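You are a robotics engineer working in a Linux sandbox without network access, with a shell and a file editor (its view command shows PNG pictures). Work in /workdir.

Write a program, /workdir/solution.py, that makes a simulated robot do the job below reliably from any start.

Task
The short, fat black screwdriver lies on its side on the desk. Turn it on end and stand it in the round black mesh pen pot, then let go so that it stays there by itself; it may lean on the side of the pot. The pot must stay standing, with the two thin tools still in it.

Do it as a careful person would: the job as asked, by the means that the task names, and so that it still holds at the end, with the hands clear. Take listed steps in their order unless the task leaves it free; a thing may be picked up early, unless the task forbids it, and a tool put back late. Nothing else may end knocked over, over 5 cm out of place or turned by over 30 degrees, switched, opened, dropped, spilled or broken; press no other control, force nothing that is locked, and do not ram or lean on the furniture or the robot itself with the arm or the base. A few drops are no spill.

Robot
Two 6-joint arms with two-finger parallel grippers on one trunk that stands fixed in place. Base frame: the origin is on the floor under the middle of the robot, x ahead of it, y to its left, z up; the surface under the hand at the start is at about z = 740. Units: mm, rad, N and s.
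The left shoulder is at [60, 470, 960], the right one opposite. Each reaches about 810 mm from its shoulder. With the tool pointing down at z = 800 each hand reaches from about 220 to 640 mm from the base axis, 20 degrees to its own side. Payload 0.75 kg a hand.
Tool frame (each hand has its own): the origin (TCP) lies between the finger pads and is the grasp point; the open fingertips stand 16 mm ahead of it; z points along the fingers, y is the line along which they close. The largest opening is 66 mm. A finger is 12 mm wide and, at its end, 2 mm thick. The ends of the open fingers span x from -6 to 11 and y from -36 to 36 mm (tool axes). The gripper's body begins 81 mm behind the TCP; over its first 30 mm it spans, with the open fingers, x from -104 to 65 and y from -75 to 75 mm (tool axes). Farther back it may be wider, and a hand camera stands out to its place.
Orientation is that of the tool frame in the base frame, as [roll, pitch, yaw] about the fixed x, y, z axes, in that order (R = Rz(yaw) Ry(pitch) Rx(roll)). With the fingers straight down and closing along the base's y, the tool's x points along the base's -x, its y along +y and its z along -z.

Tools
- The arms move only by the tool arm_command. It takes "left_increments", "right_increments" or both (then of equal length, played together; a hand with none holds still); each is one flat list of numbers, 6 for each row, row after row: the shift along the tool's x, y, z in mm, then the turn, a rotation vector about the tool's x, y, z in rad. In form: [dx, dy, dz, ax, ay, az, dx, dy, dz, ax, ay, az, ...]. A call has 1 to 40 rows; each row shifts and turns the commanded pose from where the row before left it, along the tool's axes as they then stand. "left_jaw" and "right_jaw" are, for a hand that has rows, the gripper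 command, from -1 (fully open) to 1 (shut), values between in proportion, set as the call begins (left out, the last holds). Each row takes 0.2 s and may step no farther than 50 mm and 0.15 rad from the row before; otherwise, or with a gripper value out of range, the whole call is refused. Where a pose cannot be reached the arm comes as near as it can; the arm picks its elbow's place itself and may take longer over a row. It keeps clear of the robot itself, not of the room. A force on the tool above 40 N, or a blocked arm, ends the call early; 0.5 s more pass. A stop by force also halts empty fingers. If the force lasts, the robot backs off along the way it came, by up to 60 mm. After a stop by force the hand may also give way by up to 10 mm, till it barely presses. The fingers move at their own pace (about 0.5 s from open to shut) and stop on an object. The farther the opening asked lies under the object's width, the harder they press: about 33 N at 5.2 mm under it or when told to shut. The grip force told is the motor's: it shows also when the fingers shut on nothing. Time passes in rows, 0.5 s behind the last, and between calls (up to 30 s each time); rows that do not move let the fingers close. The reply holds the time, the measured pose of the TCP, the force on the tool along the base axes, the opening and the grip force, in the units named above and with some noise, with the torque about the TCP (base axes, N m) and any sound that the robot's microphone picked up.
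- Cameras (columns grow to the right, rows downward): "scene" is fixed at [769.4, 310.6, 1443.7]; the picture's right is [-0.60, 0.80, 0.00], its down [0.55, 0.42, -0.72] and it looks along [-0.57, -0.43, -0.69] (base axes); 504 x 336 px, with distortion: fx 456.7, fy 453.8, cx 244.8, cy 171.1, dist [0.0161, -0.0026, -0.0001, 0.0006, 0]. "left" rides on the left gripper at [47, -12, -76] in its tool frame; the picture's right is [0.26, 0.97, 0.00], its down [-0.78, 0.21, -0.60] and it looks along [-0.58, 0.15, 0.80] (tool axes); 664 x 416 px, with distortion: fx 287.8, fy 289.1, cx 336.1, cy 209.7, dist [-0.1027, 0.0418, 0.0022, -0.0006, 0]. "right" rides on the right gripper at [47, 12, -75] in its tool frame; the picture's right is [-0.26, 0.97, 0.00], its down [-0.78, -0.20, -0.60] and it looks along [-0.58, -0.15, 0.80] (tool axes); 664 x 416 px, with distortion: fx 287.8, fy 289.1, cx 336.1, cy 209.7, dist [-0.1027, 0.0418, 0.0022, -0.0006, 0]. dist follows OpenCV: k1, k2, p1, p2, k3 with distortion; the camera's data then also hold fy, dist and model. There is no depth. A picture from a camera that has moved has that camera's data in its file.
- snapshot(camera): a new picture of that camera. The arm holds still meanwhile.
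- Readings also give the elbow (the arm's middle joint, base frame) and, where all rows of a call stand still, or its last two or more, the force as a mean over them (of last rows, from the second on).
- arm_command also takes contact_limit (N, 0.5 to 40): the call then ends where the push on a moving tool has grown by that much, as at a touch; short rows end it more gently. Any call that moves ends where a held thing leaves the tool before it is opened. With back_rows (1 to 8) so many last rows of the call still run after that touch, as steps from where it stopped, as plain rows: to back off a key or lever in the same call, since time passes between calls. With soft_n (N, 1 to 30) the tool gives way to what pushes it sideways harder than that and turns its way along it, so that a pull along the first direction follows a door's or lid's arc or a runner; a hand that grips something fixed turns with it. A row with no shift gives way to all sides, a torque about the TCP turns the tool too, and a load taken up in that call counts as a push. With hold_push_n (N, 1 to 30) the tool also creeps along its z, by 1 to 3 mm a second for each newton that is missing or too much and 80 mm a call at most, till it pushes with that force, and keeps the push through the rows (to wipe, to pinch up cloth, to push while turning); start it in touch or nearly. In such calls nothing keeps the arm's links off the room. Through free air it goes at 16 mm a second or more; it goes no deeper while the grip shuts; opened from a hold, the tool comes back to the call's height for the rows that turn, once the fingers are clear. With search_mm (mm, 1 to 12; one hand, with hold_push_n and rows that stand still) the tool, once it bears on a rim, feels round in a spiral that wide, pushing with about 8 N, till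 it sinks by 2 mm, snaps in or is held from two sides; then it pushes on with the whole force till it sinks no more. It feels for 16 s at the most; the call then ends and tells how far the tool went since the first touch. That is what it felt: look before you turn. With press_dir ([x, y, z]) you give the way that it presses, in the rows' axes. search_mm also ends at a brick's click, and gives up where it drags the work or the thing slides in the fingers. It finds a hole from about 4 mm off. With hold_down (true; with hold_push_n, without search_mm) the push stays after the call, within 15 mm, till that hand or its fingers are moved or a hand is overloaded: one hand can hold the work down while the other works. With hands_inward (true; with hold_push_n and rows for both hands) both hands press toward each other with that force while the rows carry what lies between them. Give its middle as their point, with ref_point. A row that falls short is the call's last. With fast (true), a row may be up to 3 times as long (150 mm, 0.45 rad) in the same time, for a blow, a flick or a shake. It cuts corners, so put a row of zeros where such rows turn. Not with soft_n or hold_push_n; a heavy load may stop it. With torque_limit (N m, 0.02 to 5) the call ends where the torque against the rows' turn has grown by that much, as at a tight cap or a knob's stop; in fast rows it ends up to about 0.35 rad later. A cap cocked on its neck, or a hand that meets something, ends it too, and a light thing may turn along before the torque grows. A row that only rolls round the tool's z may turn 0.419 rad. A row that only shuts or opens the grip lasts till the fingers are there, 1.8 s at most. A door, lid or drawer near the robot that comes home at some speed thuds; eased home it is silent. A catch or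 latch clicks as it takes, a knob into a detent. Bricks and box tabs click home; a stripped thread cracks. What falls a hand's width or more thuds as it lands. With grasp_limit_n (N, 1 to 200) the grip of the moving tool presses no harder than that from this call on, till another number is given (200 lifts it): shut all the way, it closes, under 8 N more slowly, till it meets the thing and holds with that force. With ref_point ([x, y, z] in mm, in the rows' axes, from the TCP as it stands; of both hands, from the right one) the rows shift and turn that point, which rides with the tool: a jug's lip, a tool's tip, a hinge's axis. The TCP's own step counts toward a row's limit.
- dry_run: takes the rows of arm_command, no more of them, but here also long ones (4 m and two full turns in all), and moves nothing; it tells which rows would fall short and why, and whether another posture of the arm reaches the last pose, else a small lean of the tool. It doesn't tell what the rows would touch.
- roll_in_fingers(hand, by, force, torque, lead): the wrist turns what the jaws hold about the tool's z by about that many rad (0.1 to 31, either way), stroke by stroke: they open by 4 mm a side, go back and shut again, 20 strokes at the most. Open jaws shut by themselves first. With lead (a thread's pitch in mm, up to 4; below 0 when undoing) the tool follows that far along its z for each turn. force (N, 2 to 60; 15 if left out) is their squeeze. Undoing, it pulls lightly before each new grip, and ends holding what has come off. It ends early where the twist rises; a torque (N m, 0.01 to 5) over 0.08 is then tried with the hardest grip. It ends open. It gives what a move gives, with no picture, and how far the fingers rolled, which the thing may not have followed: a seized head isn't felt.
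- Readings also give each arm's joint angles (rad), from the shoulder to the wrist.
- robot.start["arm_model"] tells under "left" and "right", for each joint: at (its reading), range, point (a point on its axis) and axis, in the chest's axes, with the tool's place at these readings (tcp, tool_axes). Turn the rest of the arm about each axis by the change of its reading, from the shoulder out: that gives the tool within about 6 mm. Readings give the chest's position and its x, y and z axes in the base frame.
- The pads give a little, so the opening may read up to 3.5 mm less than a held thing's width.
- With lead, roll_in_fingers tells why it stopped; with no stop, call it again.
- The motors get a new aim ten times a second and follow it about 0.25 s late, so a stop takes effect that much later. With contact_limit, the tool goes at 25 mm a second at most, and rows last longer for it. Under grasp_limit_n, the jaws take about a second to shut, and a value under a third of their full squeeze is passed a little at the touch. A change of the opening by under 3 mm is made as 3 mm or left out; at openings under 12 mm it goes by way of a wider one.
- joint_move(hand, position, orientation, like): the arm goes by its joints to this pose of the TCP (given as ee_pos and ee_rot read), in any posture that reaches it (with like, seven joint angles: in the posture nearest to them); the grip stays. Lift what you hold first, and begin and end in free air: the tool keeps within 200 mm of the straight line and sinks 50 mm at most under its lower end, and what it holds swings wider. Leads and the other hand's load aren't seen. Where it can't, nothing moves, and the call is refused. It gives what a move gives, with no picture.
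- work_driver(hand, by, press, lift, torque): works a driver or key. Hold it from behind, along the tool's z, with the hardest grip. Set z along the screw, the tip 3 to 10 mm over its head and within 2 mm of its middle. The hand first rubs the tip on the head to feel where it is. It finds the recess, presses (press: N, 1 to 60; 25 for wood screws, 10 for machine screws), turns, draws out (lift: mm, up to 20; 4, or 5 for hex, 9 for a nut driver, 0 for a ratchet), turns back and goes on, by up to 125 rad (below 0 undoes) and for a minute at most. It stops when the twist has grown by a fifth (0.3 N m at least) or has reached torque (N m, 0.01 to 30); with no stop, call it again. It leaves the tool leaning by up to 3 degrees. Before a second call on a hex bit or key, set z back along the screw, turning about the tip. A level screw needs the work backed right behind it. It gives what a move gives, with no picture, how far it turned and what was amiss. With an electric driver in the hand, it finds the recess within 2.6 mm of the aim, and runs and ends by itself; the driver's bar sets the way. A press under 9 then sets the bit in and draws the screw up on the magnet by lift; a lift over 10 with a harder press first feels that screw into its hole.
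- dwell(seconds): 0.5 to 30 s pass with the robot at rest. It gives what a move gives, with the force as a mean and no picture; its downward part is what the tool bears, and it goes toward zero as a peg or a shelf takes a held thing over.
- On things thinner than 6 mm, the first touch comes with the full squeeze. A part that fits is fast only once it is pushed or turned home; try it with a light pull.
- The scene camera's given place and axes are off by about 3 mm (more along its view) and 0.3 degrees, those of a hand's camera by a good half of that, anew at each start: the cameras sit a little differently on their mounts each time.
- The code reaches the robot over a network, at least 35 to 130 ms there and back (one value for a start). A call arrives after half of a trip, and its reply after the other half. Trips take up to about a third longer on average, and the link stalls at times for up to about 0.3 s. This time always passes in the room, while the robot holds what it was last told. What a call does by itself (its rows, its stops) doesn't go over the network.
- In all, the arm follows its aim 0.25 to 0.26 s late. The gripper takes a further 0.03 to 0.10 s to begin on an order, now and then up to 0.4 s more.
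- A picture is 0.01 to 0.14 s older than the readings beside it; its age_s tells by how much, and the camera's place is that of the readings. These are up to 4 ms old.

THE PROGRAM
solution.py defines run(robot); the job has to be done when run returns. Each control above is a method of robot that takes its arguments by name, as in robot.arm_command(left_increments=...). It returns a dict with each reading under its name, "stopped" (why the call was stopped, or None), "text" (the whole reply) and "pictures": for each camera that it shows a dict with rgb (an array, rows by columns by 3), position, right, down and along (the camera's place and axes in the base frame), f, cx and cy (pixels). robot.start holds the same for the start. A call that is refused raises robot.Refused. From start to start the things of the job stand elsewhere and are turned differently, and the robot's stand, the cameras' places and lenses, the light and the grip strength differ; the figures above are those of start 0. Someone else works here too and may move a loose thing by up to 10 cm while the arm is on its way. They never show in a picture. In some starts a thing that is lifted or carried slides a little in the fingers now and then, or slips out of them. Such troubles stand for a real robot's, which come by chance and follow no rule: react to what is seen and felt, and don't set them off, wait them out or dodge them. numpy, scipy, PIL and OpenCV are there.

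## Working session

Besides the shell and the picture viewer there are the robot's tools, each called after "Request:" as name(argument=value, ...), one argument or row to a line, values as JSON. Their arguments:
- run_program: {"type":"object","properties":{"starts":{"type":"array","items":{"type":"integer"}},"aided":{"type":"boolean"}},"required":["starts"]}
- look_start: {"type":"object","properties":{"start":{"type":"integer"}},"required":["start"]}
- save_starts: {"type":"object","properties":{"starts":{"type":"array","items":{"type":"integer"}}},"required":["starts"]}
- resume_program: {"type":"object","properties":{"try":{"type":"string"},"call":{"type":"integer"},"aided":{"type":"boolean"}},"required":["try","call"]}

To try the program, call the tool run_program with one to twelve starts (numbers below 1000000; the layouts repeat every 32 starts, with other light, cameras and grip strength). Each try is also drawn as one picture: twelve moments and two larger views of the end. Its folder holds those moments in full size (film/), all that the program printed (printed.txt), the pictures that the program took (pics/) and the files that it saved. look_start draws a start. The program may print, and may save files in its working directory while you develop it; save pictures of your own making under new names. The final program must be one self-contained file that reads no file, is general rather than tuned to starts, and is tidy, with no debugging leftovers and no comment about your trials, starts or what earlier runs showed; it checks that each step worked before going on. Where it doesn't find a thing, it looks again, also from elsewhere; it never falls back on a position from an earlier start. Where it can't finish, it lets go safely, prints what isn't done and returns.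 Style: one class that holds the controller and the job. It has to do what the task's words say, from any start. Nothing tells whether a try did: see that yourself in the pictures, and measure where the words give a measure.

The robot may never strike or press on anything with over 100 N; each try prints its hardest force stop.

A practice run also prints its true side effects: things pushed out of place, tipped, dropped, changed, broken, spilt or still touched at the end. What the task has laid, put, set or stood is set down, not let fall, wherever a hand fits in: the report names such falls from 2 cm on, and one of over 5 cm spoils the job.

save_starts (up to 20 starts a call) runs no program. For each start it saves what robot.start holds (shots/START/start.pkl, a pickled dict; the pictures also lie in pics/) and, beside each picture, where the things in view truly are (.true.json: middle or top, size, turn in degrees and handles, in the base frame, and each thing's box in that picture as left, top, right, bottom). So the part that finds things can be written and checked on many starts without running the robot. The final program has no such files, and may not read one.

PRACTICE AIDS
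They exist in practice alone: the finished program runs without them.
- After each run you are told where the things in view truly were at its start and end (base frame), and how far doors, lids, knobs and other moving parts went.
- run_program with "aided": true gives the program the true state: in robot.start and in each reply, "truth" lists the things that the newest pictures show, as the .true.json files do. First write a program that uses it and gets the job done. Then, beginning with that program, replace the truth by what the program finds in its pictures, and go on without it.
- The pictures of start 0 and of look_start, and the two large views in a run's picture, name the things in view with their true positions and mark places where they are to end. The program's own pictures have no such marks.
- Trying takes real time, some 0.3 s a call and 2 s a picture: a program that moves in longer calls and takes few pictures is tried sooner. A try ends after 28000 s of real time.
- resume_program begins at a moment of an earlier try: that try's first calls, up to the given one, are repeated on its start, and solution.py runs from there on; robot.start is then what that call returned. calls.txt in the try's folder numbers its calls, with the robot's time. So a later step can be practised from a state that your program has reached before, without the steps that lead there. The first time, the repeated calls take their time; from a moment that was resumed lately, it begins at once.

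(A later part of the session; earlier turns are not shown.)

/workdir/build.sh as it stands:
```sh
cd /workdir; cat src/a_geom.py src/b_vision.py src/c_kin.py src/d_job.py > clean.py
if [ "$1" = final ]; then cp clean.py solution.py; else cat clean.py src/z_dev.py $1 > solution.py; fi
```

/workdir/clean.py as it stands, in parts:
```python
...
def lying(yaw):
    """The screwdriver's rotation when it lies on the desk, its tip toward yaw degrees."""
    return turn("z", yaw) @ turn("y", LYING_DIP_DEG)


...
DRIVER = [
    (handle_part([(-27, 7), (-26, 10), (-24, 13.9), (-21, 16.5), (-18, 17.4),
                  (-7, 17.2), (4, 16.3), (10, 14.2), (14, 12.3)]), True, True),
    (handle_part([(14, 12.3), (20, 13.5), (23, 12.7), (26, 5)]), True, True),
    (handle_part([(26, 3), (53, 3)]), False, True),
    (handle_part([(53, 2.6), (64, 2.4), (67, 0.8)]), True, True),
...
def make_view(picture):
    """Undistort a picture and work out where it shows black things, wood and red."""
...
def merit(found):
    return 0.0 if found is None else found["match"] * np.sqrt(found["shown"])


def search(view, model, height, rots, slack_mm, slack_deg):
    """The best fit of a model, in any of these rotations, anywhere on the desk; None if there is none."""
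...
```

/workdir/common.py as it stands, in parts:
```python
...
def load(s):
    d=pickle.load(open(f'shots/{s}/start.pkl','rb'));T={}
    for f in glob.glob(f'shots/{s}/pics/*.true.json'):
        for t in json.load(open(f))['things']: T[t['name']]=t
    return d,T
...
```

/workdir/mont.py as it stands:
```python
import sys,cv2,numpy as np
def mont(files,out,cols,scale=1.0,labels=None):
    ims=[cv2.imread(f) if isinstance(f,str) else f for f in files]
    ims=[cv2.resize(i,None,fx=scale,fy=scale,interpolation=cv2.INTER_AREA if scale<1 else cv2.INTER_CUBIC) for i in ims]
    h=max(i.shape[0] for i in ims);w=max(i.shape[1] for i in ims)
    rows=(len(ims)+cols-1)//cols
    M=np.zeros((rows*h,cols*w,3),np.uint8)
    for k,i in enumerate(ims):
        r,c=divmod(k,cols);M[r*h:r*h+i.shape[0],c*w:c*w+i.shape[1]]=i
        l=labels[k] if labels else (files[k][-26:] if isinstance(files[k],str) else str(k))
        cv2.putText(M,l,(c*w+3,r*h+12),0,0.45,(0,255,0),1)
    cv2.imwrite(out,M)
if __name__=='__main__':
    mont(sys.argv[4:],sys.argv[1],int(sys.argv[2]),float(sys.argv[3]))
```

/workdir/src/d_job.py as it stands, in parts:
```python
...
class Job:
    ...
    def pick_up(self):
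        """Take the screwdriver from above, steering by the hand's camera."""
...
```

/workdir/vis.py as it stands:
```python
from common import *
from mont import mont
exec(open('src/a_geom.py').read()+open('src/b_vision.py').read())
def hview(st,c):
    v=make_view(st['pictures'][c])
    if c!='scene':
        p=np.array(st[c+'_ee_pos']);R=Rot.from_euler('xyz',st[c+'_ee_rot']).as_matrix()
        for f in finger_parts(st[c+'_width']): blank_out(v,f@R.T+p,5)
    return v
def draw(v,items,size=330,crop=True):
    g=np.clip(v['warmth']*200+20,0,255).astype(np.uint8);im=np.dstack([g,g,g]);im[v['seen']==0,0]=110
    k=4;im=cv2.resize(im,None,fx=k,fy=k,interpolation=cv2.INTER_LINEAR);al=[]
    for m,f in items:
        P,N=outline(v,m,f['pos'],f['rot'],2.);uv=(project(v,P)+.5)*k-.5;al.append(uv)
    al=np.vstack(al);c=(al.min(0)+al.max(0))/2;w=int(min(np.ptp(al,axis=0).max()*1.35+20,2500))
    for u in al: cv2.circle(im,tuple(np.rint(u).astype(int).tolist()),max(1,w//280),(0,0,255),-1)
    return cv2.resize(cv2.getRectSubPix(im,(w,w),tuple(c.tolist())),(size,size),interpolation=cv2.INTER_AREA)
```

Request:
run_program(
  starts=[1024,1027,1030,1033,1035,1038,1042,1044,1049,1052],
)

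```text
start 1024: the program ran to its end; ended at 84 s after 71 calls; force stops 0; side effects: none; picture: runs/019_start1024/film.png
truly, at the start (base frame, mm): stubby screwdriver middle [351.0, -127.0, 756.0], turned 8.0 degrees; pen pot middle [480.0, 100.0, 789.0], turned 90.0 degrees; fibreglass brush middle [469.0, 108.0, 803.0], turned 90.0 degrees; pin vice middle [491.0, 92.0, 803.0], turned 90.0 degrees; axle punch middle [672.0, 104.0, 746.0], turned 117.0 degrees
truly, at the end (base frame, mm): stubby screwdriver middle [472.0, 103.0, 792.0], turned -150.0 degrees; pen pot middle [476.0, 103.0, 789.0], turned 90.0 degrees; fibreglass brush middle [456.0, 113.0, 804.0], turned 106.0 degrees; pin vice middle [491.0, 94.0, 804.0], turned 96.0 degrees; spray bottle trigger middle [477.0, 675.0, 965.0], turned to -0.0 degrees (shut 0.0, open 20.0); glue bottle cap middle [610.0, -500.0, 820.0], turned 90.0 degrees; lid middle [640.0, -400.0, 813.0], turned 90.0 degrees; spray bottle middle [440.0, 675.0, 875.0], turned 180.0 degrees; degreaser bottle cap middle [470.0, -700.0, 872.0], turned 102.0 degrees
truly, parts that move: spray bottle trigger turns from 0 (shut) to 20 (open) degrees: -0 at the start, -0 to -0 on the way, -0 at the end; tweezer arm turns from 0 (shut) to 5 (open) degrees: 0 at the start, 0 to 0 on the way, 0 at the end
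Done: the screwdriver stands in the pot.

start 1027: the program ran to its end; ended at 89 s after 71 calls; force stops 0; side effects: none; picture: runs/019_start1027/film.png
truly, at the start (base frame, mm): stubby screwdriver middle [425.0, -15.0, 756.0], turned 169.0 degrees; pen pot middle [430.0, 100.0, 789.0], turned 90.0 degrees; fibreglass brush middle [419.0, 109.0, 803.0], turned 90.0 degrees; pin vice middle [441.0, 92.0, 803.0], turned 90.0 degrees
truly, at the end (base frame, mm): stubby screwdriver middle [420.0, 108.0, 792.0], turned -166.0 degrees; pen pot middle [422.0, 109.0, 789.0], turned 90.0 degrees; fibreglass brush middle [406.0, 117.0, 803.0], turned 82.0 degrees; pin vice middle [441.0, 99.0, 804.0], turned 83.0 degrees; lid middle [590.0, -400.0, 813.0], turned 90.0 degrees; glue bottle cap middle [560.0, -500.0, 820.0], turned 90.0 degrees; tin of grey paint middle [590.0, -400.0, 775.0], turned 90.0 degrees; glue bottle middle [560.0, -500.0, 783.0], turned 90.0 degrees
truly, parts that move: tweezer arm turns from 0 (shut) to 5 (open) degrees: 0 at the start, 0 to 0 on the way, 0 at the end; right catch of the spares tub turns from 0 (shut) to 90 (open) degrees: -0 at the start, -0 to -0 on the way, -0 at the end; left catch of the spares tub turns from 0 (shut) to 90 (open) degrees: -0 at the start, -0 to -0 on the way, -0 at the end
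Done: the screwdriver stands in the pot.

start 1030: the program ran to its end; ended at 118 s after 88 calls; force stops 0; side effects: none; picture: runs/019_start1030/film.png
truly, at the start (base frame, mm): stubby screwdriver middle [398.0, -233.0, 756.0], turned 166.0 degrees; pen pot middle [380.0, 100.0, 789.0], turned 90.0 degrees; fibreglass brush middle [369.0, 108.0, 803.0], turned 90.0 degrees; pin vice middle [391.0, 92.0, 803.0], turned 90.0 degrees; lid middle [540.0, -400.0, 813.0], turned 90.0 degrees; axle punch middle [572.0, 104.0, 746.0], turned 117.0 degrees; brass wheel gauge middle [579.0, 42.0, 745.0], turned 78.0 degrees; jeweller's screwdriver middle [576.0, -84.0, 746.0], turned 93.0 degrees; black tool tray middle [600.0, 74.0, 749.0], turned 95.0 degrees; tin of grey paint middle [540.0, -400.0, 775.0], turned 90.0 degrees
truly, at the end (base frame, mm): stubby screwdriver middle [380.0, 109.0, 792.0], turned -129.0 degrees; pen pot middle [382.0, 112.0, 789.0], turned 89.0 degrees; fibreglass brush middle [366.0, 120.0, 803.0], turned 61.0 degrees; lid middle [540.0, -400.0, 813.0], turned 90.0 degrees; glue bottle cap middle [510.0, -500.0, 820.0], turned 90.0 degrees; pin vice middle [399.0, 101.0, 804.0], turned 123.0 degrees; spray bottle trigger middle [377.0, 675.0, 965.0], turned to -0.0 degrees (shut 0.0, open 20.0); tin of grey paint middle [540.0, -400.0, 775.0], turned 90.0 degrees; glue bottle middle [510.0, -500.0, 783.0], turned 90.0 degrees; degreaser bottle cap middle [370.0, -700.0, 872.0], turned 102.0 degrees; spray bottle middle [340.0, 675.0, 875.0], turned 180.0 degrees; bottle of degreaser middle [370.0, -700.0, 808.0], turned 102.0 degrees
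truly, parts that move: spray bottle trigger turns from 0 (shut) to 20 (open) degrees: -0 at the start, -0 to -0 on the way, -0 at the end; left catch of the spares tub turns from 0 (shut) to 90 (open) degrees: -0 at the start, -0 to -0 on the way, -0 at the end; right catch of the spares tub turns from 0 (shut) to 90 (open) degrees: -0 at the start, -0 to -0 on the way, -0 at the end; tweezer arm turns from 0 (shut) to 5 (open) degrees: 0 at the start, 0 to 0 on the way, 0 at the end
Setback: the screwdriver is not under the hand
Done: the screwdriver stands in the pot.

start 1033: the program ran to its end; ended at 265 s after 211 calls; force stops 12, the hardest at 40 N; side effects: none; picture: runs/019_start1033/film.png
truly, at the start (base frame, mm): stubby screwdriver middle [341.0, -209.0, 756.0], turned -9.0 degrees; pen pot middle [430.0, 100.0, 789.0], turned 90.0 degrees; fibreglass brush middle [419.0, 109.0, 803.0], turned 90.0 degrees; pin vice middle [441.0, 92.0, 803.0], turned 90.0 degrees; axle punch middle [622.0, 104.0, 746.0], turned 117.0 degrees; brass wheel gauge middle [629.0, 42.0, 745.0], turned 78.0 degrees; black tool tray middle [650.0, 74.0, 749.0], turned 95.0 degrees; tweezer arm middle [672.0, 73.0, 747.0], turned to 0.0 degrees (shut 0.0, open 5.0); jeweller's screwdriver middle [626.0, -83.0, 746.0], turned 93.0 degrees; steel tweezers middle [677.0, 76.0, 747.0], turned 99.0 degrees; jeweller's screwdriver middle [650.0, -69.0, 746.0], turned 97.0 degrees
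truly, at the end (base frame, mm): stubby screwdriver middle [343.0, -207.0, 756.0], turned -3.0 degrees; pen pot middle [430.0, 100.0, 789.0], turned 90.0 degrees; fibreglass brush middle [419.0, 109.0, 803.0], turned 90.0 degrees; pin vice middle [441.0, 92.0, 803.0], turned 90.0 degrees; lid middle [590.0, -400.0, 813.0], turned 90.0 degrees; glue bottle cap middle [560.0, -500.0, 820.0], turned 90.0 degrees; spray bottle middle [390.0, 675.0, 875.0], turned -180.0 degrees; tin of grey paint middle [590.0, -400.0, 775.0], turned 90.0 degrees; glue bottle middle [560.0, -500.0, 783.0], turned 90.0 degrees; degreaser bottle cap middle [420.0, -700.0, 872.0], turned 102.0 degrees
truly, parts that move: tweezer arm turns from 0 (shut) to 5 (open) degrees: 0 at the start, 0 to 0 on the way, 0 at the end; right catch of the spares tub turns from 0 (shut) to 90 (open) degrees: -0 at the start, -0 to -0 on the way, -0 at the end
Setback: the right arm stopped in row 1 (right hand): the force on the tool passed its limit at 40 N (the readings are from after the stop); the commanded pose is now the measured one
Setback: the right arm stopped in row 1 (right hand): the force on the tool passed its limit at 40 N (the readings are from after the stop); the commanded pose is now the measured one
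Setback: the right arm stopped in row 2 (right hand): the force on the tool passed its limit at 40 N (the readings are from after the stop); the commanded pose is now the measured one
Setback: the right arm stopped in row 2 (right hand): the force on the tool passed its limit at 40 N (the readings are from after the stop); the commanded pose is now the measured one
Setback: the right arm stopped in row 2 (right hand): the force on the tool passed its limit at 40 N (the readings are from after the stop); the commanded pose is now the measured one
Setback: the right arm stopped in row 2 (right hand): the force on the tool passed its limit at 40 N (the readings are from after the stop); the commanded pose is now the measured one
Setback: the right arm stopped in row 2 (right hand): the force on the tool passed its limit at 40 N (the readings are from after the stop); the commanded pose is now the measured one
Setback: the right arm stopped in row 2 (right hand): the force on the tool passed its limit at 40 N (the readings are from after the stop); the commanded pose is now the measured one
Setback: the right arm stopped in row 1 (right hand): the force on the tool passed its limit at 40 N (the readings are from after the stop); the commanded pose is now the measured one
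Setback: the right arm stopped in row 2 (right hand): the force on the tool passed its limit at 40 N (the readings are from after the stop); the commanded pose is now the measured one
Setback: the right arm stopped in row 2 (right hand): the force on the tool passed its limit at 40 N (the readings are from after the stop); the commanded pose is now the measured one
Setback: the right arm stopped in row 2 (right hand): the force on the tool passed its limit at 40 N (the readings are from after the stop); the commanded pose is now the measured one
Not done: the screwdriver is not seen to stand in the pot.

start 1035: the program ran to its end; ended at 114 s after 91 calls; force stops 0; side effects: none; picture: runs/019_start1035/film.png
truly, at the start (base frame, mm): stubby screwdriver middle [487.0, 49.0, 756.0], turned 164.0 degrees; pen pot middle [430.0, 150.0, 789.0], turned 90.0 degrees; fibreglass brush middle [419.0, 158.0, 803.0], turned 90.0 degrees; pin vice middle [441.0, 142.0, 803.0], turned 90.0 degrees
truly, at the end (base frame, mm): stubby screwdriver middle [419.0, 150.0, 792.0], turned -170.0 degrees; pen pot middle [424.0, 154.0, 789.0], turned 91.0 degrees; fibreglass brush middle [409.0, 164.0, 804.0], turned 81.0 degrees; pin vice middle [440.0, 146.0, 803.0], turned 102.0 degrees; glue bottle cap middle [560.0, -450.0, 820.0], turned 90.0 degrees; lid middle [590.0, -350.0, 813.0], turned 90.0 degrees; degreaser bottle cap middle [420.0, -650.0, 872.0], turned 102.0 degrees; glue bottle middle [560.0, -450.0, 783.0], turned 90.0 degrees; tin of grey paint middle [590.0, -350.0, 775.0], turned 90.0 degrees; bottle of degreaser middle [420.0, -650.0, 808.0], turned 102.0 degrees
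truly, parts that move: spray bottle trigger turns from 0 (shut) to 20 (open) degrees: -0 at the start, -0 to -0 on the way, -0 at the end; tweezer arm turns from 0 (shut) to 5 (open) degrees: 0 at the start, 0 to 0 on the way, 0 at the end; right catch of the spares tub turns from 0 (shut) to 90 (open) degrees: -0 at the start, -0 to -0 on the way, -0 at the end; left catch of the spares tub turns from 0 (shut) to 90 (open) degrees: -0 at the start, -0 to -0 on the way, -0 at the end
Setback: the screwdriver is not under the hand
Done: the screwdriver stands in the pot.

start 1038: the program ran to its end; ended at 84 s after 69 calls; force stops 0; side effects: none; picture: runs/019_start1038/film.png
truly, at the start (base frame, mm): stubby screwdriver middle [322.0, 37.0, 756.0], turned -111.0 degrees; pen pot middle [430.0, 150.0, 789.0], turned 90.0 degrees; pin vice middle [441.0, 142.0, 803.0], turned 90.0 degrees; fibreglass brush middle [419.0, 158.0, 803.0], turned 90.0 degrees; jeweller's screwdriver middle [626.0, -34.0, 746.0], turned 93.0 degrees; jeweller's screwdriver middle [650.0, -20.0, 746.0], turned 97.0 degrees; brass wheel gauge middle [629.0, 92.0, 745.0], turned 78.0 degrees; jeweller's screwdriver middle [678.0, -35.0, 746.0], turned 91.0 degrees; lid middle [590.0, -350.0, 813.0], turned 90.0 degrees; axle punch middle [622.0, 154.0, 746.0], turned 117.0 degrees; black tool tray middle [650.0, 124.0, 749.0], turned 95.0 degrees; jeweller's screwdriver middle [701.0, -12.0, 746.0], turned 98.0 degrees
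truly, at the end (base frame, mm): stubby screwdriver middle [430.0, 160.0, 792.0], turned -133.0 degrees; pen pot middle [431.0, 160.0, 789.0], turned 85.0 degrees; fibreglass brush middle [415.0, 169.0, 803.0], turned 81.0 degrees; pin vice middle [446.0, 146.0, 804.0], turned 132.0 degrees; glue bottle cap middle [560.0, -450.0, 820.0], turned 90.0 degrees; lid middle [590.0, -350.0, 813.0], turned 90.0 degrees; degreaser bottle cap middle [420.0, -650.0, 872.0], turned 102.0 degrees; glue bottle middle [560.0, -450.0, 783.0], turned 90.0 degrees; tin of grey paint middle [590.0, -350.0, 775.0], turned 90.0 degrees; bottle of degreaser middle [420.0, -650.0, 808.0], turned 102.0 degrees
truly, parts that move: tweezer arm turns from 0 (shut) to 5 (open) degrees: 0 at the start, 0 to 0 on the way, 0 at the end; spray bottle trigger turns from 0 (shut) to 20 (open) degrees: -0 at the start, -0 to -0 on the way, -0 at the end
Done: the screwdriver stands in the pot.

start 1042: the program ran to its end; ended at 99 s after 77 calls; force stops 0; side effects: none; picture: runs/019_start1042/film.png
truly, at the start (base frame, mm): stubby screwdriver middle [430.0, -59.0, 756.0], turned -152.0 degrees; pen pot middle [380.0, 50.0, 789.0], turned 90.0 degrees; fibreglass brush middle [369.0, 58.0, 803.0], turned 90.0 degrees; pin vice middle [391.0, 42.0, 803.0], turned 90.0 degrees; axle punch middle [572.0, 54.0, 746.0], turned 117.0 degrees; jeweller's screwdriver middle [576.0, -134.0, 746.0], turned 93.0 degrees; brass wheel gauge middle [579.0, -8.0, 745.0], turned 78.0 degrees; black tool tray middle [600.0, 24.0, 749.0], turned 95.0 degrees
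truly, at the end (base frame, mm): stubby screwdriver middle [374.0, 56.0, 792.0], turned -157.0 degrees; pen pot middle [377.0, 56.0, 789.0], turned 88.0 degrees; lid middle [540.0, -450.0, 813.0], turned 90.0 degrees; fibreglass brush middle [361.0, 66.0, 804.0], turned 84.0 degrees; glue bottle cap middle [510.0, -550.0, 820.0], turned 90.0 degrees; pin vice middle [395.0, 47.0, 804.0], turned 80.0 degrees; tin of grey paint middle [540.0, -450.0, 775.0], turned 90.0 degrees; glue bottle middle [510.0, -550.0, 783.0], turned 90.0 degrees; jeweller's screwdriver middle [576.0, -134.0, 746.0], turned 93.0 degrees
truly, parts that move: tweezer arm turns from 0 (shut) to 5 (open) degrees: 0 at the start, 0 to 0 on the way, 0 at the end; right catch of the spares tub turns from 0 (shut) to 90 (open) degrees: -0 at the start, -0 to -0 on the way, -0 at the end; left catch of the spares tub turns from 0 (shut) to 90 (open) degrees: -0 at the start, -0 to -0 on the way, -0 at the end
Done: the screwdriver stands in the pot.

start 1044: the program ran to its end; ended at 87 s after 71 calls; force stops 0; side effects: none; picture: runs/019_start1044/film.png
truly, at the start (base frame, mm): stubby screwdriver middle [272.0, 22.0, 756.0], turned 115.0 degrees; pen pot middle [380.0, 150.0, 789.0], turned 90.0 degrees; fibreglass brush middle [369.0, 158.0, 803.0], turned 90.0 degrees; pin vice middle [391.0, 142.0, 803.0], turned 90.0 degrees; jeweller's screwdriver middle [576.0, -34.0, 746.0], turned 93.0 degrees; axle punch middle [572.0, 154.0, 746.0], turned 117.0 degrees; jeweller's screwdriver middle [600.0, -20.0, 746.0], turned 97.0 degrees; black tool tray middle [600.0, 124.0, 749.0], turned 95.0 degrees
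truly, at the end (base frame, mm): stubby screwdriver middle [372.0, 151.0, 792.0], turned -129.0 degrees; pen pot middle [376.0, 153.0, 789.0], turned 85.0 degrees; fibreglass brush middle [359.0, 166.0, 804.0], turned 75.0 degrees; pin vice middle [390.0, 142.0, 804.0], turned 72.0 degrees; glue bottle cap middle [510.0, -450.0, 820.0], turned 90.0 degrees; lid middle [540.0, -350.0, 813.0], turned 90.0 degrees; glue bottle middle [510.0, -450.0, 783.0], turned 90.0 degrees; tin of grey paint middle [540.0, -350.0, 775.0], turned 90.0 degrees; degreaser bottle cap middle [370.0, -650.0, 872.0], turned 102.0 degrees; bottle of degreaser middle [370.0, -650.0, 808.0], turned 102.0 degrees; axle punch middle [572.0, 154.0, 746.0], turned 117.0 degrees
truly, parts that move: tweezer arm turns from 0 (shut) to 5 (open) degrees: 0 at the start, 0 to 0 on the way, 0 at the end; right catch of the spares tub turns from 0 (shut) to 90 (open) degrees: -0 at the start, -0 to -0 on the way, -0 at the end
Done: the screwdriver stands in the pot.

start 1049: the program ran to its end; ended at 97 s after 73 calls; force stops 0; side effects: none; picture: runs/019_start1049/film.png
truly, at the start (base frame, mm): stubby screwdriver middle [436.0, -182.0, 756.0], turned -144.0 degrees; pen pot middle [380.0, 50.0, 789.0], turned 90.0 degrees; fibreglass brush middle [369.0, 59.0, 803.0], turned 90.0 degrees; pin vice middle [391.0, 42.0, 803.0], turned 90.0 degrees; lid middle [540.0, -450.0, 813.0], turned 90.0 degrees; tin of grey paint middle [540.0, -450.0, 775.0], turned 90.0 degrees; jeweller's screwdriver middle [576.0, -134.0, 746.0], turned 93.0 degrees; jeweller's screwdriver middle [600.0, -119.0, 746.0], turned 97.0 degrees; jeweller's screwdriver middle [628.0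, -135.0, 746.0], turned 91.0 degrees; glue bottle middle [510.0, -550.0, 783.0], turned 90.0 degrees; spares tub lid middle [706.0, -265.0, 771.0], turned 95.0 degrees; axle punch middle [572.0, 54.0, 746.0], turned 117.0 degrees; jeweller's screwdriver middle [651.0, -112.0, 746.0], turned 98.0 degrees
truly, at the end (base frame, mm): stubby screwdriver middle [369.0, 51.0, 792.0], turned -135.0 degrees; pen pot middle [375.0, 55.0, 789.0], turned 89.0 degrees; lid middle [540.0, -450.0, 813.0], turned 90.0 degrees; fibreglass brush middle [361.0, 69.0, 804.0], turned 89.0 degrees; pin vice middle [390.0, 44.0, 804.0], turned 113.0 degrees; tin of grey paint middle [540.0, -450.0, 775.0], turned 90.0 degrees; glue bottle middle [510.0, -550.0, 783.0], turned 90.0 degrees; jeweller's screwdriver middle [576.0, -134.0, 746.0], turned 93.0 degrees
truly, parts that move: right catch of the spares tub turns from 0 (shut) to 90 (open) degrees: -0 at the start, -0 to -0 on the way, -0 at the end; tweezer arm turns from 0 (shut) to 5 (open) degrees: 0 at the start, 0 to 0 on the way, 0 at the end
Done: the screwdriver stands in the pot.

start 1052: the program ran to its end; ended at 139 s after 114 calls; force stops 0; side effects: none; picture: runs/019_start1052/film.png
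truly, at the start (base frame, mm): stubby screwdriver middle [298.0, -11.0, 756.0], turned 26.0 degrees; pen pot middle [380.0, 100.0, 789.0], turned 90.0 degrees; fibreglass brush middle [369.0, 108.0, 803.0], turned 90.0 degrees; pin vice middle [391.0, 92.0, 803.0], turned 90.0 degrees; axle punch middle [572.0, 104.0, 746.0], turned 117.0 degrees; jeweller's screwdriver middle [576.0, -84.0, 746.0], turned 93.0 degrees; brass wheel gauge middle [579.0, 42.0, 745.0], turned 78.0 degrees; jeweller's screwdriver middle [600.0, -70.0, 746.0], turned 97.0 degrees; black tool tray middle [600.0, 74.0, 749.0], turned 95.0 degrees; jeweller's screwdriver middle [628.0, -85.0, 746.0], turned 91.0 degrees; tweezer arm middle [622.0, 73.0, 747.0], turned to 0.0 degrees (shut 0.0, open 5.0); steel tweezers middle [627.0, 75.0, 747.0], turned 99.0 degrees; lid middle [540.0, -400.0, 813.0], turned 90.0 degrees; jeweller's screwdriver middle [651.0, -62.0, 746.0], turned 98.0 degrees
truly, at the end (base frame, mm): stubby screwdriver middle [367.0, 106.0, 792.0], turned -149.0 degrees; pen pot middle [370.0, 107.0, 789.0], turned 86.0 degrees; fibreglass brush middle [355.0, 119.0, 804.0], turned 80.0 degrees; lid middle [540.0, -400.0, 813.0], turned 90.0 degrees; pin vice middle [381.0, 91.0, 803.0], turned 80.0 degrees; glue bottle cap middle [510.0, -500.0, 820.0], turned 90.0 degrees; spray bottle trigger middle [377.0, 675.0, 965.0], turned to -0.0 degrees (shut 0.0, open 20.0); tin of grey paint middle [540.0, -400.0, 775.0], turned 90.0 degrees; glue bottle middle [510.0, -500.0, 783.0], turned 90.0 degrees; spray bottle middle [340.0, 675.0, 875.0], turned 180.0 degrees; degreaser bottle cap middle [370.0, -700.0, 872.0], turned 102.0 degrees; bottle of degreaser middle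 [370.0, -700.0, 808.0], turned 102.0 degrees
truly, parts that move: tweezer arm turns from 0 (shut) to 5 (open) degrees: 0 at the start, 0 to 0 on the way, 0 at the end; spray bottle trigger turns from 0 (shut) to 20 (open) degrees: -0 at the start, -0 to -0 on the way, -0 at the end; right catch of the spares tub turns from 0 (shut) to 90 (open) degrees: -0 at the start, -0 to -0 on the way, -0 at the end
Setback: the screwdriver is not under the hand
Setback: the screwdriver does not reach the pot's floor
Done: the screwdriver stands in the pot.
```

```bash
cd /workdir && ls runs/019_start1033 runs/019_start1033/pics | head -30; sed -n 1,34p runs/019_start1033/calls.txt | cut -c1-100 | tr '\n' ';'; python3 mont.py m.png 3 0.7 $(ls runs/019_start1033/pics/*right*.png | sed -n 2,7p)
```

```text
runs/019_start1033:
calls.txt
film
film.png
pics
printed.txt
solution.py

runs/019_start1033/pics:
000_left.json
000_left.png
000_right.json
000_right.png
000_scene.json
000_scene.png
001_scene.json
001_scene.png
006_right.json
006_right.png
007_scene.json
007_scene.png
009_right.json
009_right.png
011_right.json
011_right.png
014_right.json
014_right.png
020_scene.json
020_scene.png
023_right.json
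1 0.1 s snapshot;2 4.3 s arm_command;3 5.9 s arm_command;4 8.5 s arm_command;5 8.5 s snapshot;6 9.2 s snapshot;7 12.0 s arm_command;8 12.1 s snapshot;9 13.5 s arm_command;10 13.6 s snapshot;11 15.2 s arm_command;12 15.3 s snapshot;13 16.3 s arm_command;14 17.1 s arm_command;15 18.7 s dwell;16 20.3 s arm_command;17 20.3 s snapshot;18 22.9 s arm_command;19 24.7 s arm_command;20 24.8 s snapshot;21 25.4 s snapshot;22 28.5 s arm_command;23 28.5 s snapshot;24 30.0 s arm_command;25 30.8 s arm_command;26 30.8 s snapshot;27 32.5 s arm_command;28 33.2 s arm_command;29 33.3 s snapshot;30 34.2 s arm_command;31 35.8 s dwell;32 37.5 s arm_command;33 37.6 s snapshot;34 41.7 s arm_command;
```

View /workdir/m.png

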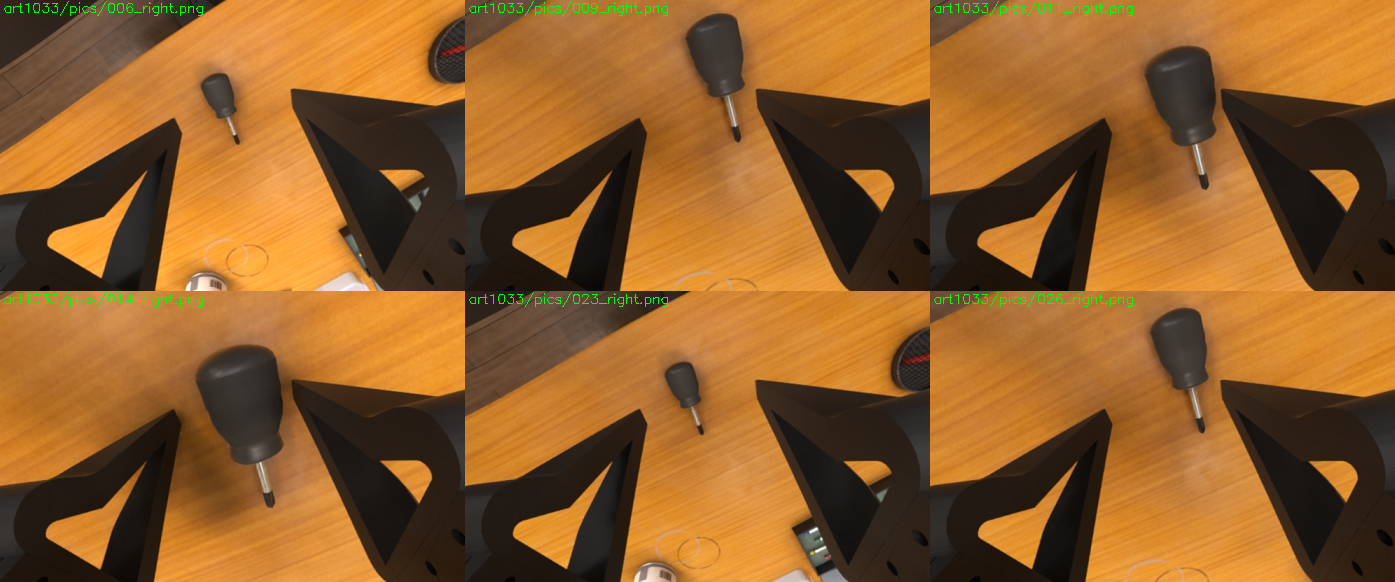

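```bash
cd /workdir && cp solution.py v1_final.py && sh build.sh
```

```text
(no output)
```

Request:
run_program(
  starts=[1033],
  aided=true,
)

```text
start 1033: the program ran to its end; ended at 88 s after 75 calls; force stops 0; side effects: none; picture: runs/020_start1033/film.png
truly, at the start (base frame, mm): stubby screwdriver middle [341.0, -209.0, 756.0], turned -9.0 degrees; pen pot middle [430.0, 100.0, 789.0], turned 90.0 degrees; fibreglass brush middle [419.0, 109.0, 803.0], turned 90.0 degrees; pin vice middle [441.0, 92.0, 803.0], turned 90.0 degrees; axle punch middle [622.0, 104.0, 746.0], turned 117.0 degrees; brass wheel gauge middle [629.0, 42.0, 745.0], turned 78.0 degrees; black tool tray middle [650.0, 74.0, 749.0], turned 95.0 degrees; tweezer arm middle [672.0, 73.0, 747.0], turned to 0.0 degrees (shut 0.0, open 5.0); jeweller's screwdriver middle [626.0, -83.0, 746.0], turned 93.0 degrees; steel tweezers middle [677.0, 76.0, 747.0], turned 99.0 degrees; jeweller's screwdriver middle [650.0, -69.0, 746.0], turned 97.0 degrees
truly, at the end (base frame, mm): stubby screwdriver middle [423.0, 103.0, 792.0], turned -112.0 degrees; pen pot middle [425.0, 106.0, 789.0], turned 90.0 degrees; fibreglass brush middle [407.0, 115.0, 804.0], turned 79.0 degrees; pin vice middle [442.0, 96.0, 804.0], turned 109.0 degrees; lid middle [590.0, -400.0, 813.0], turned 90.0 degrees; glue bottle cap middle [560.0, -500.0, 820.0], turned 90.0 degrees; spray bottle middle [390.0, 675.0, 875.0], turned -180.0 degrees; tin of grey paint middle [590.0, -400.0, 775.0], turned 90.0 degrees; glue bottle middle [560.0, -500.0, 783.0], turned 90.0 degrees
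truly, parts that move: tweezer arm turns from 0 (shut) to 5 (open) degrees: 0 at the start, 0 to 0 on the way, 0 at the end; right catch of the spares tub turns from 0 (shut) to 90 (open) degrees: -0 at the start, -0 to -0 on the way, -0 at the end
PLAN ('right', (12, 0, 0))
GAP 30.1 [426.0, 99.0, 823.0]
GAP -0.6 [427.0, 100.0, 792.0]
BLOB 0.99
Done: the screwdriver stands in the pot.
```

```bash
cd /workdir && ./lg 20 1033 | sed -n 4,34p | cut -c1-150
```

```text
PLAN ('right' (12 0 0))
 travel l t4.6 12 [289.1 330.8 1030.9] err [-0.9 1.7 0.9] 0.7 F [11.0 -7.7 2.3] w 65.9
 jaws right 60.0 60.0 0.1
 travel r t8.7 10 [335.7 -210.1 903.8] err [-0.3 1.3 0.6] 0.1 F [1.3 2.4 5.7] w 60.0
 [1] TRUE drv [320.7 -205.9 756] tilt 0 pot [430 100] 0
 #2 search spot_driver right[1] drv [337.7 -242.8 741.4] az -4 el -2 m 1.00 s 1.00 
 [2] TRUE drv [320.7 -205.9 756] tilt 0 pot [430 100] 0
 #3 search spot_pot scene[2] pot [430.4 95.9 838.1] az -32 el 89 m 0.85 s 1.00 
 #4 search spot_driver scene[2] drv [324.2 -209.4 755.5] az -10 el -6 m 1.00 s 1.00 
 move r t12.2 5 [343.7 -243.2 808.8] err [-1.1 0.1 0.4] 0.5 F [2.9 3.6 5.7] w 60.0
 [3] TRUE drv [320.7 -205.9 756] tilt 0 pot [430 100] 0
 #5 track pick_up right[3] drv [321.2 -226.6 741.1] az -2 el -4 m 1.00 s 1.00 d [-16.5 16.2 -0.3]
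 move r t13.7 4 [327.4 -228.9 774.1] err [1 -2.1 -1.7] 0.2 F [3.1 1.3 5.0] w 60.0
 [4] TRUE drv [320.7 -205.9 756] tilt 0 pot [430 100] 0
 #6 track pick_up right[4] drv [320.5 -217 743.5] az -2 el -4 m 1.00 s 1.00 d [-0.7 9.6 2.3]
 move r t15.6 5 [324.1 -217.5 752.6] err [0.2 -0.4 2.7] 0.6 F [-9.6 -11.1 12.6] w 60.6
 [5] TRUE drv [320.7 -205.9 756] tilt 0 pot [430 100] 0
 #7 track pick_up right[5] drv [321.2 -213.2 744.2] az -2 el -4 m 1.00 s 1.00 d [0.7 3.8 0.8]
 jaws right 0.0 33.9 23.4
 hold right [1.4 3.6 7.4] [-82.2 0.4 -7.8]
 move r t18.7 5 [322 -216.8 791.2] err [-1.9 0.1 -5] 0.6 F [-2.3 -2.6 -8.8] w 33.9
 [6] TRUE drv [316.7 -208.4 797.2] tilt 11 pot [430 100] 0
 #8 track check_hold right[6] drv [319.2 -217.6 785.4] az 6 el -5 m 1.00 s 0.76 d [0.1 -0.9 1.2]
 hold right [1.5 -0.9 6.2] [-80 7.1 -6.9]
 travel r t22.9 15 [384.6 -67.2 793.5] err [1.9 -1.4 2.3] 0.2 F [-14.0 -19.0 1.3] w 33.9
 travel r t26.7 16 [381.6 -65.2 836.1] err [-1.1 0.6 -4.9] 1.0 F [13.7 8.3 -10.2] w 33.9
 [7] TRUE drv [421.4 -75.1 861.2] tilt 59 pot [430 100] 0
 #9 track check_hold right[7] drv [380.5 -60.3 835.7] az -72 el -59 m 0.99 s 0.69 d [1.6 -0.8 0.7]
 hold right [1.5 -0.9 6.2] [-80 7.1 -6.9]
 jaws left 54.0 54.1 0.1
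 travel l t31.8 15 [311.9 -3.2 963.7] err [-5.1 -5 -6.1] 1.0 F [-6.0 14.9 -0.4] w 54.1
```

```bash
cd /workdir && cat runs/019_start1033/pics/014_right.json | tr -d ' \n' | cut -c1-500; echo; cat > x_probe.py <<'E'

def run(robot):
    s = robot.start
    print({k: s[k] for k in s if k.startswith('right') or k in ('stopped',)})
E
sh build.sh x_probe.py; cat > t28.py <<'E'
from vis import *
import sys
for f in sorted(glob.glob(sys.argv[1]+'/pics/*right.json'))[1:13]:
    p=json.load(open(f));p=p.get('camera',p) if isinstance(p.get('camera'),dict) else p;p['rgb']=cv2.imread(f[:-4]+'png')[...,::-1];v=make_view(p)
    g=search(v,DRIVER,745,[lying(y) for y in range(0,360,30)],[20,20,15],[5,4,40])
    print(f[-14:-11],np.array(p['position']),g['pos'],round(merit(g),2))
E
python3 t28.py runs/019_start1033
```

```text
{"position":[295.3,-205.2,835.9],"right":[0.2865,0.9564,-0.0565],"down":[0.8754,-0.2373,0.4213],"along":[0.3895,-0.1701,-0.9052],"f":287.8,"cx":336.1,"cy":209.7,"fy":289.1,"dist":[-0.1027,0.0418,0.0022,-0.0006,0],"model":"radial","age_s":0.106}

006 [ 308.5 -193.4  986.8] [ 338.14 -243.08  740.68] 1.0
009 [ 316.8 -230.9  891.4] [ 320.53 -226.75  740.6 ] 0.99
011 [ 297.4 -214.8  857.6] [ 321.09 -217.15  743.39] 1.0
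014 [ 295.3 -205.2  835.9] [ 321.26 -213.31  744.29] 1.0
023 [ 307.9 -195.6  983.1] [ 338.75 -241.88  741.29] 1.0
026 [ 316.  -229.8  894.1] [ 322.06 -226.08  741.53] 1.0
030 [ 297.  -214.7  859.1] [ 322.49 -216.69  743.66] 1.0
033 [ 296.9 -206.1  836.1] [ 322.92 -213.18  744.43] 1.0
045 [ 307.6 -197.8  984.8] [ 340.96 -242.45  741.12] 1.0
049 [ 316.7 -232.9  891. ] [ 323.76 -226.21  742.57] 0.98
052 [ 298.6 -218.1  859.5] [ 324.84 -217.87  743.13] 0.99
055 [ 298.5 -209.7  836.3] [ 324.4  -214.08  744.41] 1.0
```

Request:
resume_program(
  try="019_start1033",
  call=11,
  aided=true,
)

```text
start 1033: the program ran to its end; ended at 15 s after 0 calls; force stops 0; side effects: none; picture: runs/021_start1033/film.png
truly, at the start (base frame, mm): stubby screwdriver middle [341.0, -209.0, 756.0], turned -9.0 degrees; pen pot middle [430.0, 100.0, 789.0], turned 90.0 degrees; fibreglass brush middle [419.0, 109.0, 803.0], turned 90.0 degrees; pin vice middle [441.0, 92.0, 803.0], turned 90.0 degrees; axle punch middle [622.0, 104.0, 746.0], turned 117.0 degrees; brass wheel gauge middle [629.0, 42.0, 745.0], turned 78.0 degrees; black tool tray middle [650.0, 74.0, 749.0], turned 95.0 degrees; tweezer arm middle [672.0, 73.0, 747.0], turned to 0.0 degrees (shut 0.0, open 5.0); jeweller's screwdriver middle [626.0, -83.0, 746.0], turned 93.0 degrees; steel tweezers middle [677.0, 76.0, 747.0], turned 99.0 degrees; jeweller's screwdriver middle [650.0, -69.0, 746.0], turned 97.0 degrees
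truly, at the end (base frame, mm): stubby screwdriver middle [341.0, -209.0, 756.0], turned -9.0 degrees; pen pot middle [430.0, 100.0, 789.0], turned 90.0 degrees; jeweller's screwdriver middle [626.0, -83.0, 746.0], turned 93.0 degrees; tin of grey paint middle [590.0, -400.0, 775.0], turned 90.0 degrees; lid middle [590.0, -400.0, 813.0], turned 90.0 degrees; pin vice middle [441.0, 92.0, 803.0], turned 90.0 degrees; fibreglass brush middle [419.0, 109.0, 803.0], turned 90.0 degrees; jeweller's screwdriver middle [650.0, -69.0, 746.0], turned 97.0 degrees; glue bottle middle [560.0, -500.0, 783.0], turned 90.0 degrees; jeweller's screwdriver middle [678.0, -85.0, 746.0], turned 91.0 degrees; glue bottle cap middle [560.0, -500.0, 820.0], turned 90.0 degrees; brass wheel gauge middle [629.0, 42.0, 745.0], turned 78.0 degrees; jeweller's screwdriver middle [701.0, -62.0, 746.0], turned 98.0 degrees; spray bottle middle [390.0, 675.0, 875.0], turned -180.0 degrees; right catch of the spares tub middle [750.0, -149.0, 763.0], turned to -0.0 degrees (shut 0.0, open 90.0); spares tub lid middle [756.0, -215.0, 771.0], turned 95.0 degrees
truly, parts that move: tweezer arm turns from 0 (shut) to 5 (open) degrees: 0 at the start, 0 to 0 on the way, 0 at the end; right catch of the spares tub turns from 0 (shut) to 90 (open) degrees: -0 at the start, -0 to -0 on the way, -0 at the end
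{'stopped': None, 'right_ee_pos': [324.4, -218.0, 752.7], 'right_ee_rot': [-3.138, -0.21, 3.103], 'right_wrist_force': [-10.8, -12.6, 15.4], 'right_moment': [-0.5, 0.13, -0.01], 'right_width': 61.0, 'right_grip_force': 2.1, 'right_joint angles': [0.688, 0.559, 0.0, 1.913, 0.183, 0.84, 0.59], 'right_elbow': [222.0, -336.9, 1182.9], "right joints allow a turn about the tool's z of": [2.443, -3.491]}
```

Request:
resume_program(
  try="019_start1033",
  call=13,
  aided=true,
)

```text
start 1033: the program ran to its end; ended at 16 s after 0 calls; force stops 0; side effects: none; picture: runs/022_start1033/film.png
truly, at the start (base frame, mm): stubby screwdriver middle [341.0, -209.0, 756.0], turned -9.0 degrees; pen pot middle [430.0, 100.0, 789.0], turned 90.0 degrees; fibreglass brush middle [419.0, 109.0, 803.0], turned 90.0 degrees; pin vice middle [441.0, 92.0, 803.0], turned 90.0 degrees; axle punch middle [622.0, 104.0, 746.0], turned 117.0 degrees; brass wheel gauge middle [629.0, 42.0, 745.0], turned 78.0 degrees; black tool tray middle [650.0, 74.0, 749.0], turned 95.0 degrees; tweezer arm middle [672.0, 73.0, 747.0], turned to 0.0 degrees (shut 0.0, open 5.0); jeweller's screwdriver middle [626.0, -83.0, 746.0], turned 93.0 degrees; steel tweezers middle [677.0, 76.0, 747.0], turned 99.0 degrees; jeweller's screwdriver middle [650.0, -69.0, 746.0], turned 97.0 degrees
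truly, at the end (base frame, mm): stubby screwdriver middle [341.0, -209.0, 756.0], turned -9.0 degrees; pen pot middle [430.0, 100.0, 789.0], turned 90.0 degrees; jeweller's screwdriver middle [626.0, -83.0, 746.0], turned 93.0 degrees; tin of grey paint middle [590.0, -400.0, 775.0], turned 90.0 degrees; lid middle [590.0, -400.0, 813.0], turned 90.0 degrees; pin vice middle [441.0, 92.0, 803.0], turned 90.0 degrees; fibreglass brush middle [419.0, 109.0, 803.0], turned 90.0 degrees; jeweller's screwdriver middle [650.0, -69.0, 746.0], turned 97.0 degrees; glue bottle middle [560.0, -500.0, 783.0], turned 90.0 degrees; jeweller's screwdriver middle [678.0, -85.0, 746.0], turned 91.0 degrees; glue bottle cap middle [560.0, -500.0, 820.0], turned 90.0 degrees; brass wheel gauge middle [629.0, 42.0, 745.0], turned 78.0 degrees; jeweller's screwdriver middle [701.0, -62.0, 746.0], turned 98.0 degrees; spray bottle middle [390.0, 675.0, 875.0], turned -180.0 degrees; right catch of the spares tub middle [750.0, -149.0, 763.0], turned to -0.0 degrees (shut 0.0, open 90.0); milky spares tub middle [756.0, -215.0, 755.0], turned 95.0 degrees
truly, parts that move: tweezer arm turns from 0 (shut) to 5 (open) degrees: 0 at the start, 0 to 0 on the way, 0 at the end; right catch of the spares tub turns from 0 (shut) to 90 (open) degrees: -0 at the start, -0 to -0 on the way, -0 at the end
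{'stopped': None, 'right_ee_pos': [325.1, -217.4, 752.5], 'right_ee_rot': [-3.133, -0.217, 3.1], 'right_wrist_force': [-15.4, -21.3, 23.1], 'right_moment': [-0.42, -0.44, -0.33], 'right_width': 62.6, 'right_grip_force': 6.0, 'right_joint angles': [0.686, 0.564, 0.0, 1.902, 0.182, 0.852, 0.593], 'right_elbow': [223.0, -335.9, 1181.9], "right joints allow a turn about the tool's z of": [2.443, -3.491]}
```

```bash
cd /workdir && cat > t29.py <<'E'
import re,glob,numpy as np
out=[]
for f in sorted(glob.glob('runs/0[12][0-9]_*/dev.txt')):
    if int(f[5:8])<13: continue
    steps=[];last=None
    for l in open(f):
        m=re.search(r'move r .* err \[(.*?)\] \S+ F \[(.*?)\] w (\S+)',l)
        if m: last=(float(m[1].split()[2]),float(m[2].split(',')[2]),float(m[3]))
        if l.startswith('PLAN'): steps=[];plan=l[14:].strip().replace(' ','')
        m=re.search(r'track pick_up.* d \[(.*?)\]',l)
        if m: steps.append(last+(np.hypot(*np.array(m[1].split(),float)[:2]),))
        if 'jaws right 0.0' in l and len(steps)==3: out.append('%s %s e%.1f dF%.0f dw%.1f dr%.0f'%(f[14:].split('/')[0],plan[1:-4],steps[2][0],steps[2][1]-steps[1][1],steps[2][2]-steps[1][2],steps[1][3]))
for i in range(0,len(out),4): print(' | '.join(out[i:i+4]))
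E
python3 t29.py
```

```text
19 12,0 e0.5 dF1 dw0.0 dr2 | 20 0,0 e0.6 dF0 dw0.0 dr2 | 21 12,8 e-0.6 dF2 dw0.0 dr1 | 22 12,-8 e1.8 dF0 dw0.0 dr1
23 12,0 e-1.1 dF0 dw0.0 dr2 | 23 12,0 e-0.7 dF1 dw0.0 dr2 | 24 6,0 e-2.2 dF2 dw0.0 dr3 | 25 12,8 e-0.2 dF2 dw0.0 dr2
26 6,0 e0.6 dF2 dw-0.3 dr2 | 26 0,0 e7.9 dF-0 dw0.0 dr1 | 26 6,0 e0.5 dF2 dw-0.3 dr2 | 27 12,0 e-0.2 dF0 dw0.0 dr1
28 0,16 e0.5 dF1 dw0.0 dr2 | 28 0,16 e0.8 dF3 dw0.3 dr1 | 29 0,0 e0.0 dF-0 dw0.0 dr2 | 30 12,-8 e-0.4 dF1 dw0.0 dr1
31 12,0 e1.3 dF1 dw0.0 dr2 | 26 12,0 e1.8 dF5 dw-0.5 dr2 | 33 12,0 e-1.4 dF0 dw0.0 dr2 | 34 0,0 e-0.6 dF0 dw0.0 dr1
35 0,-16 e2.7 dF7 dw0.9 dr1 | 37 12,0 e0.8 dF0 dw0.0 dr1 | 40 0,8 e-0.0 dF2 dw0.0 dr2 | 40 0,8 e-0.2 dF2 dw0.0 dr1
41 12,0 e-1.1 dF1 dw0.0 dr8 | 41 12,0 e-1.2 dF1 dw0.0 dr8 | 43 12,-24,1 e4.2 dF8 dw0.4 dr1 | 43 12,0 e-0.5 dF1 dw0.0 dr1
44 12,0 e-0.2 dF2 dw0.0 dr2 | 32 12,0 e-1.3 dF-0 dw0.0 dr2 | 32 12,0 e-0.7 dF0 dw0.0 dr3 | 36 6,0 e0.2 dF1 dw0.0 dr1
38 12,0 e0.2 dF0 dw0.0 dr2 | 39 12,0 e-0.8 dF1 dw0.0 dr1 | 41 12,0 e-1.4 dF1 dw0.0 dr8 | 42 12,0 e-0.7 dF11 dw0.0 dr1
32 12,0 e-0.1 dF0 dw0.0 dr2 | 36 6,0 e-0.1 dF-0 dw0.0 dr1 | 38 12,0 e-0.5 dF-12 dw0.0 dr2 | 39 12,0 e0.7 dF3 dw0.0 dr1
41 12,0 e-0.8 dF-0 dw0.0 dr8 | 42 6,0 e-0.0 dF2 dw0.0 dr1 | 1033 12,0 e2.7 dF8 dw0.6 dr10
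```

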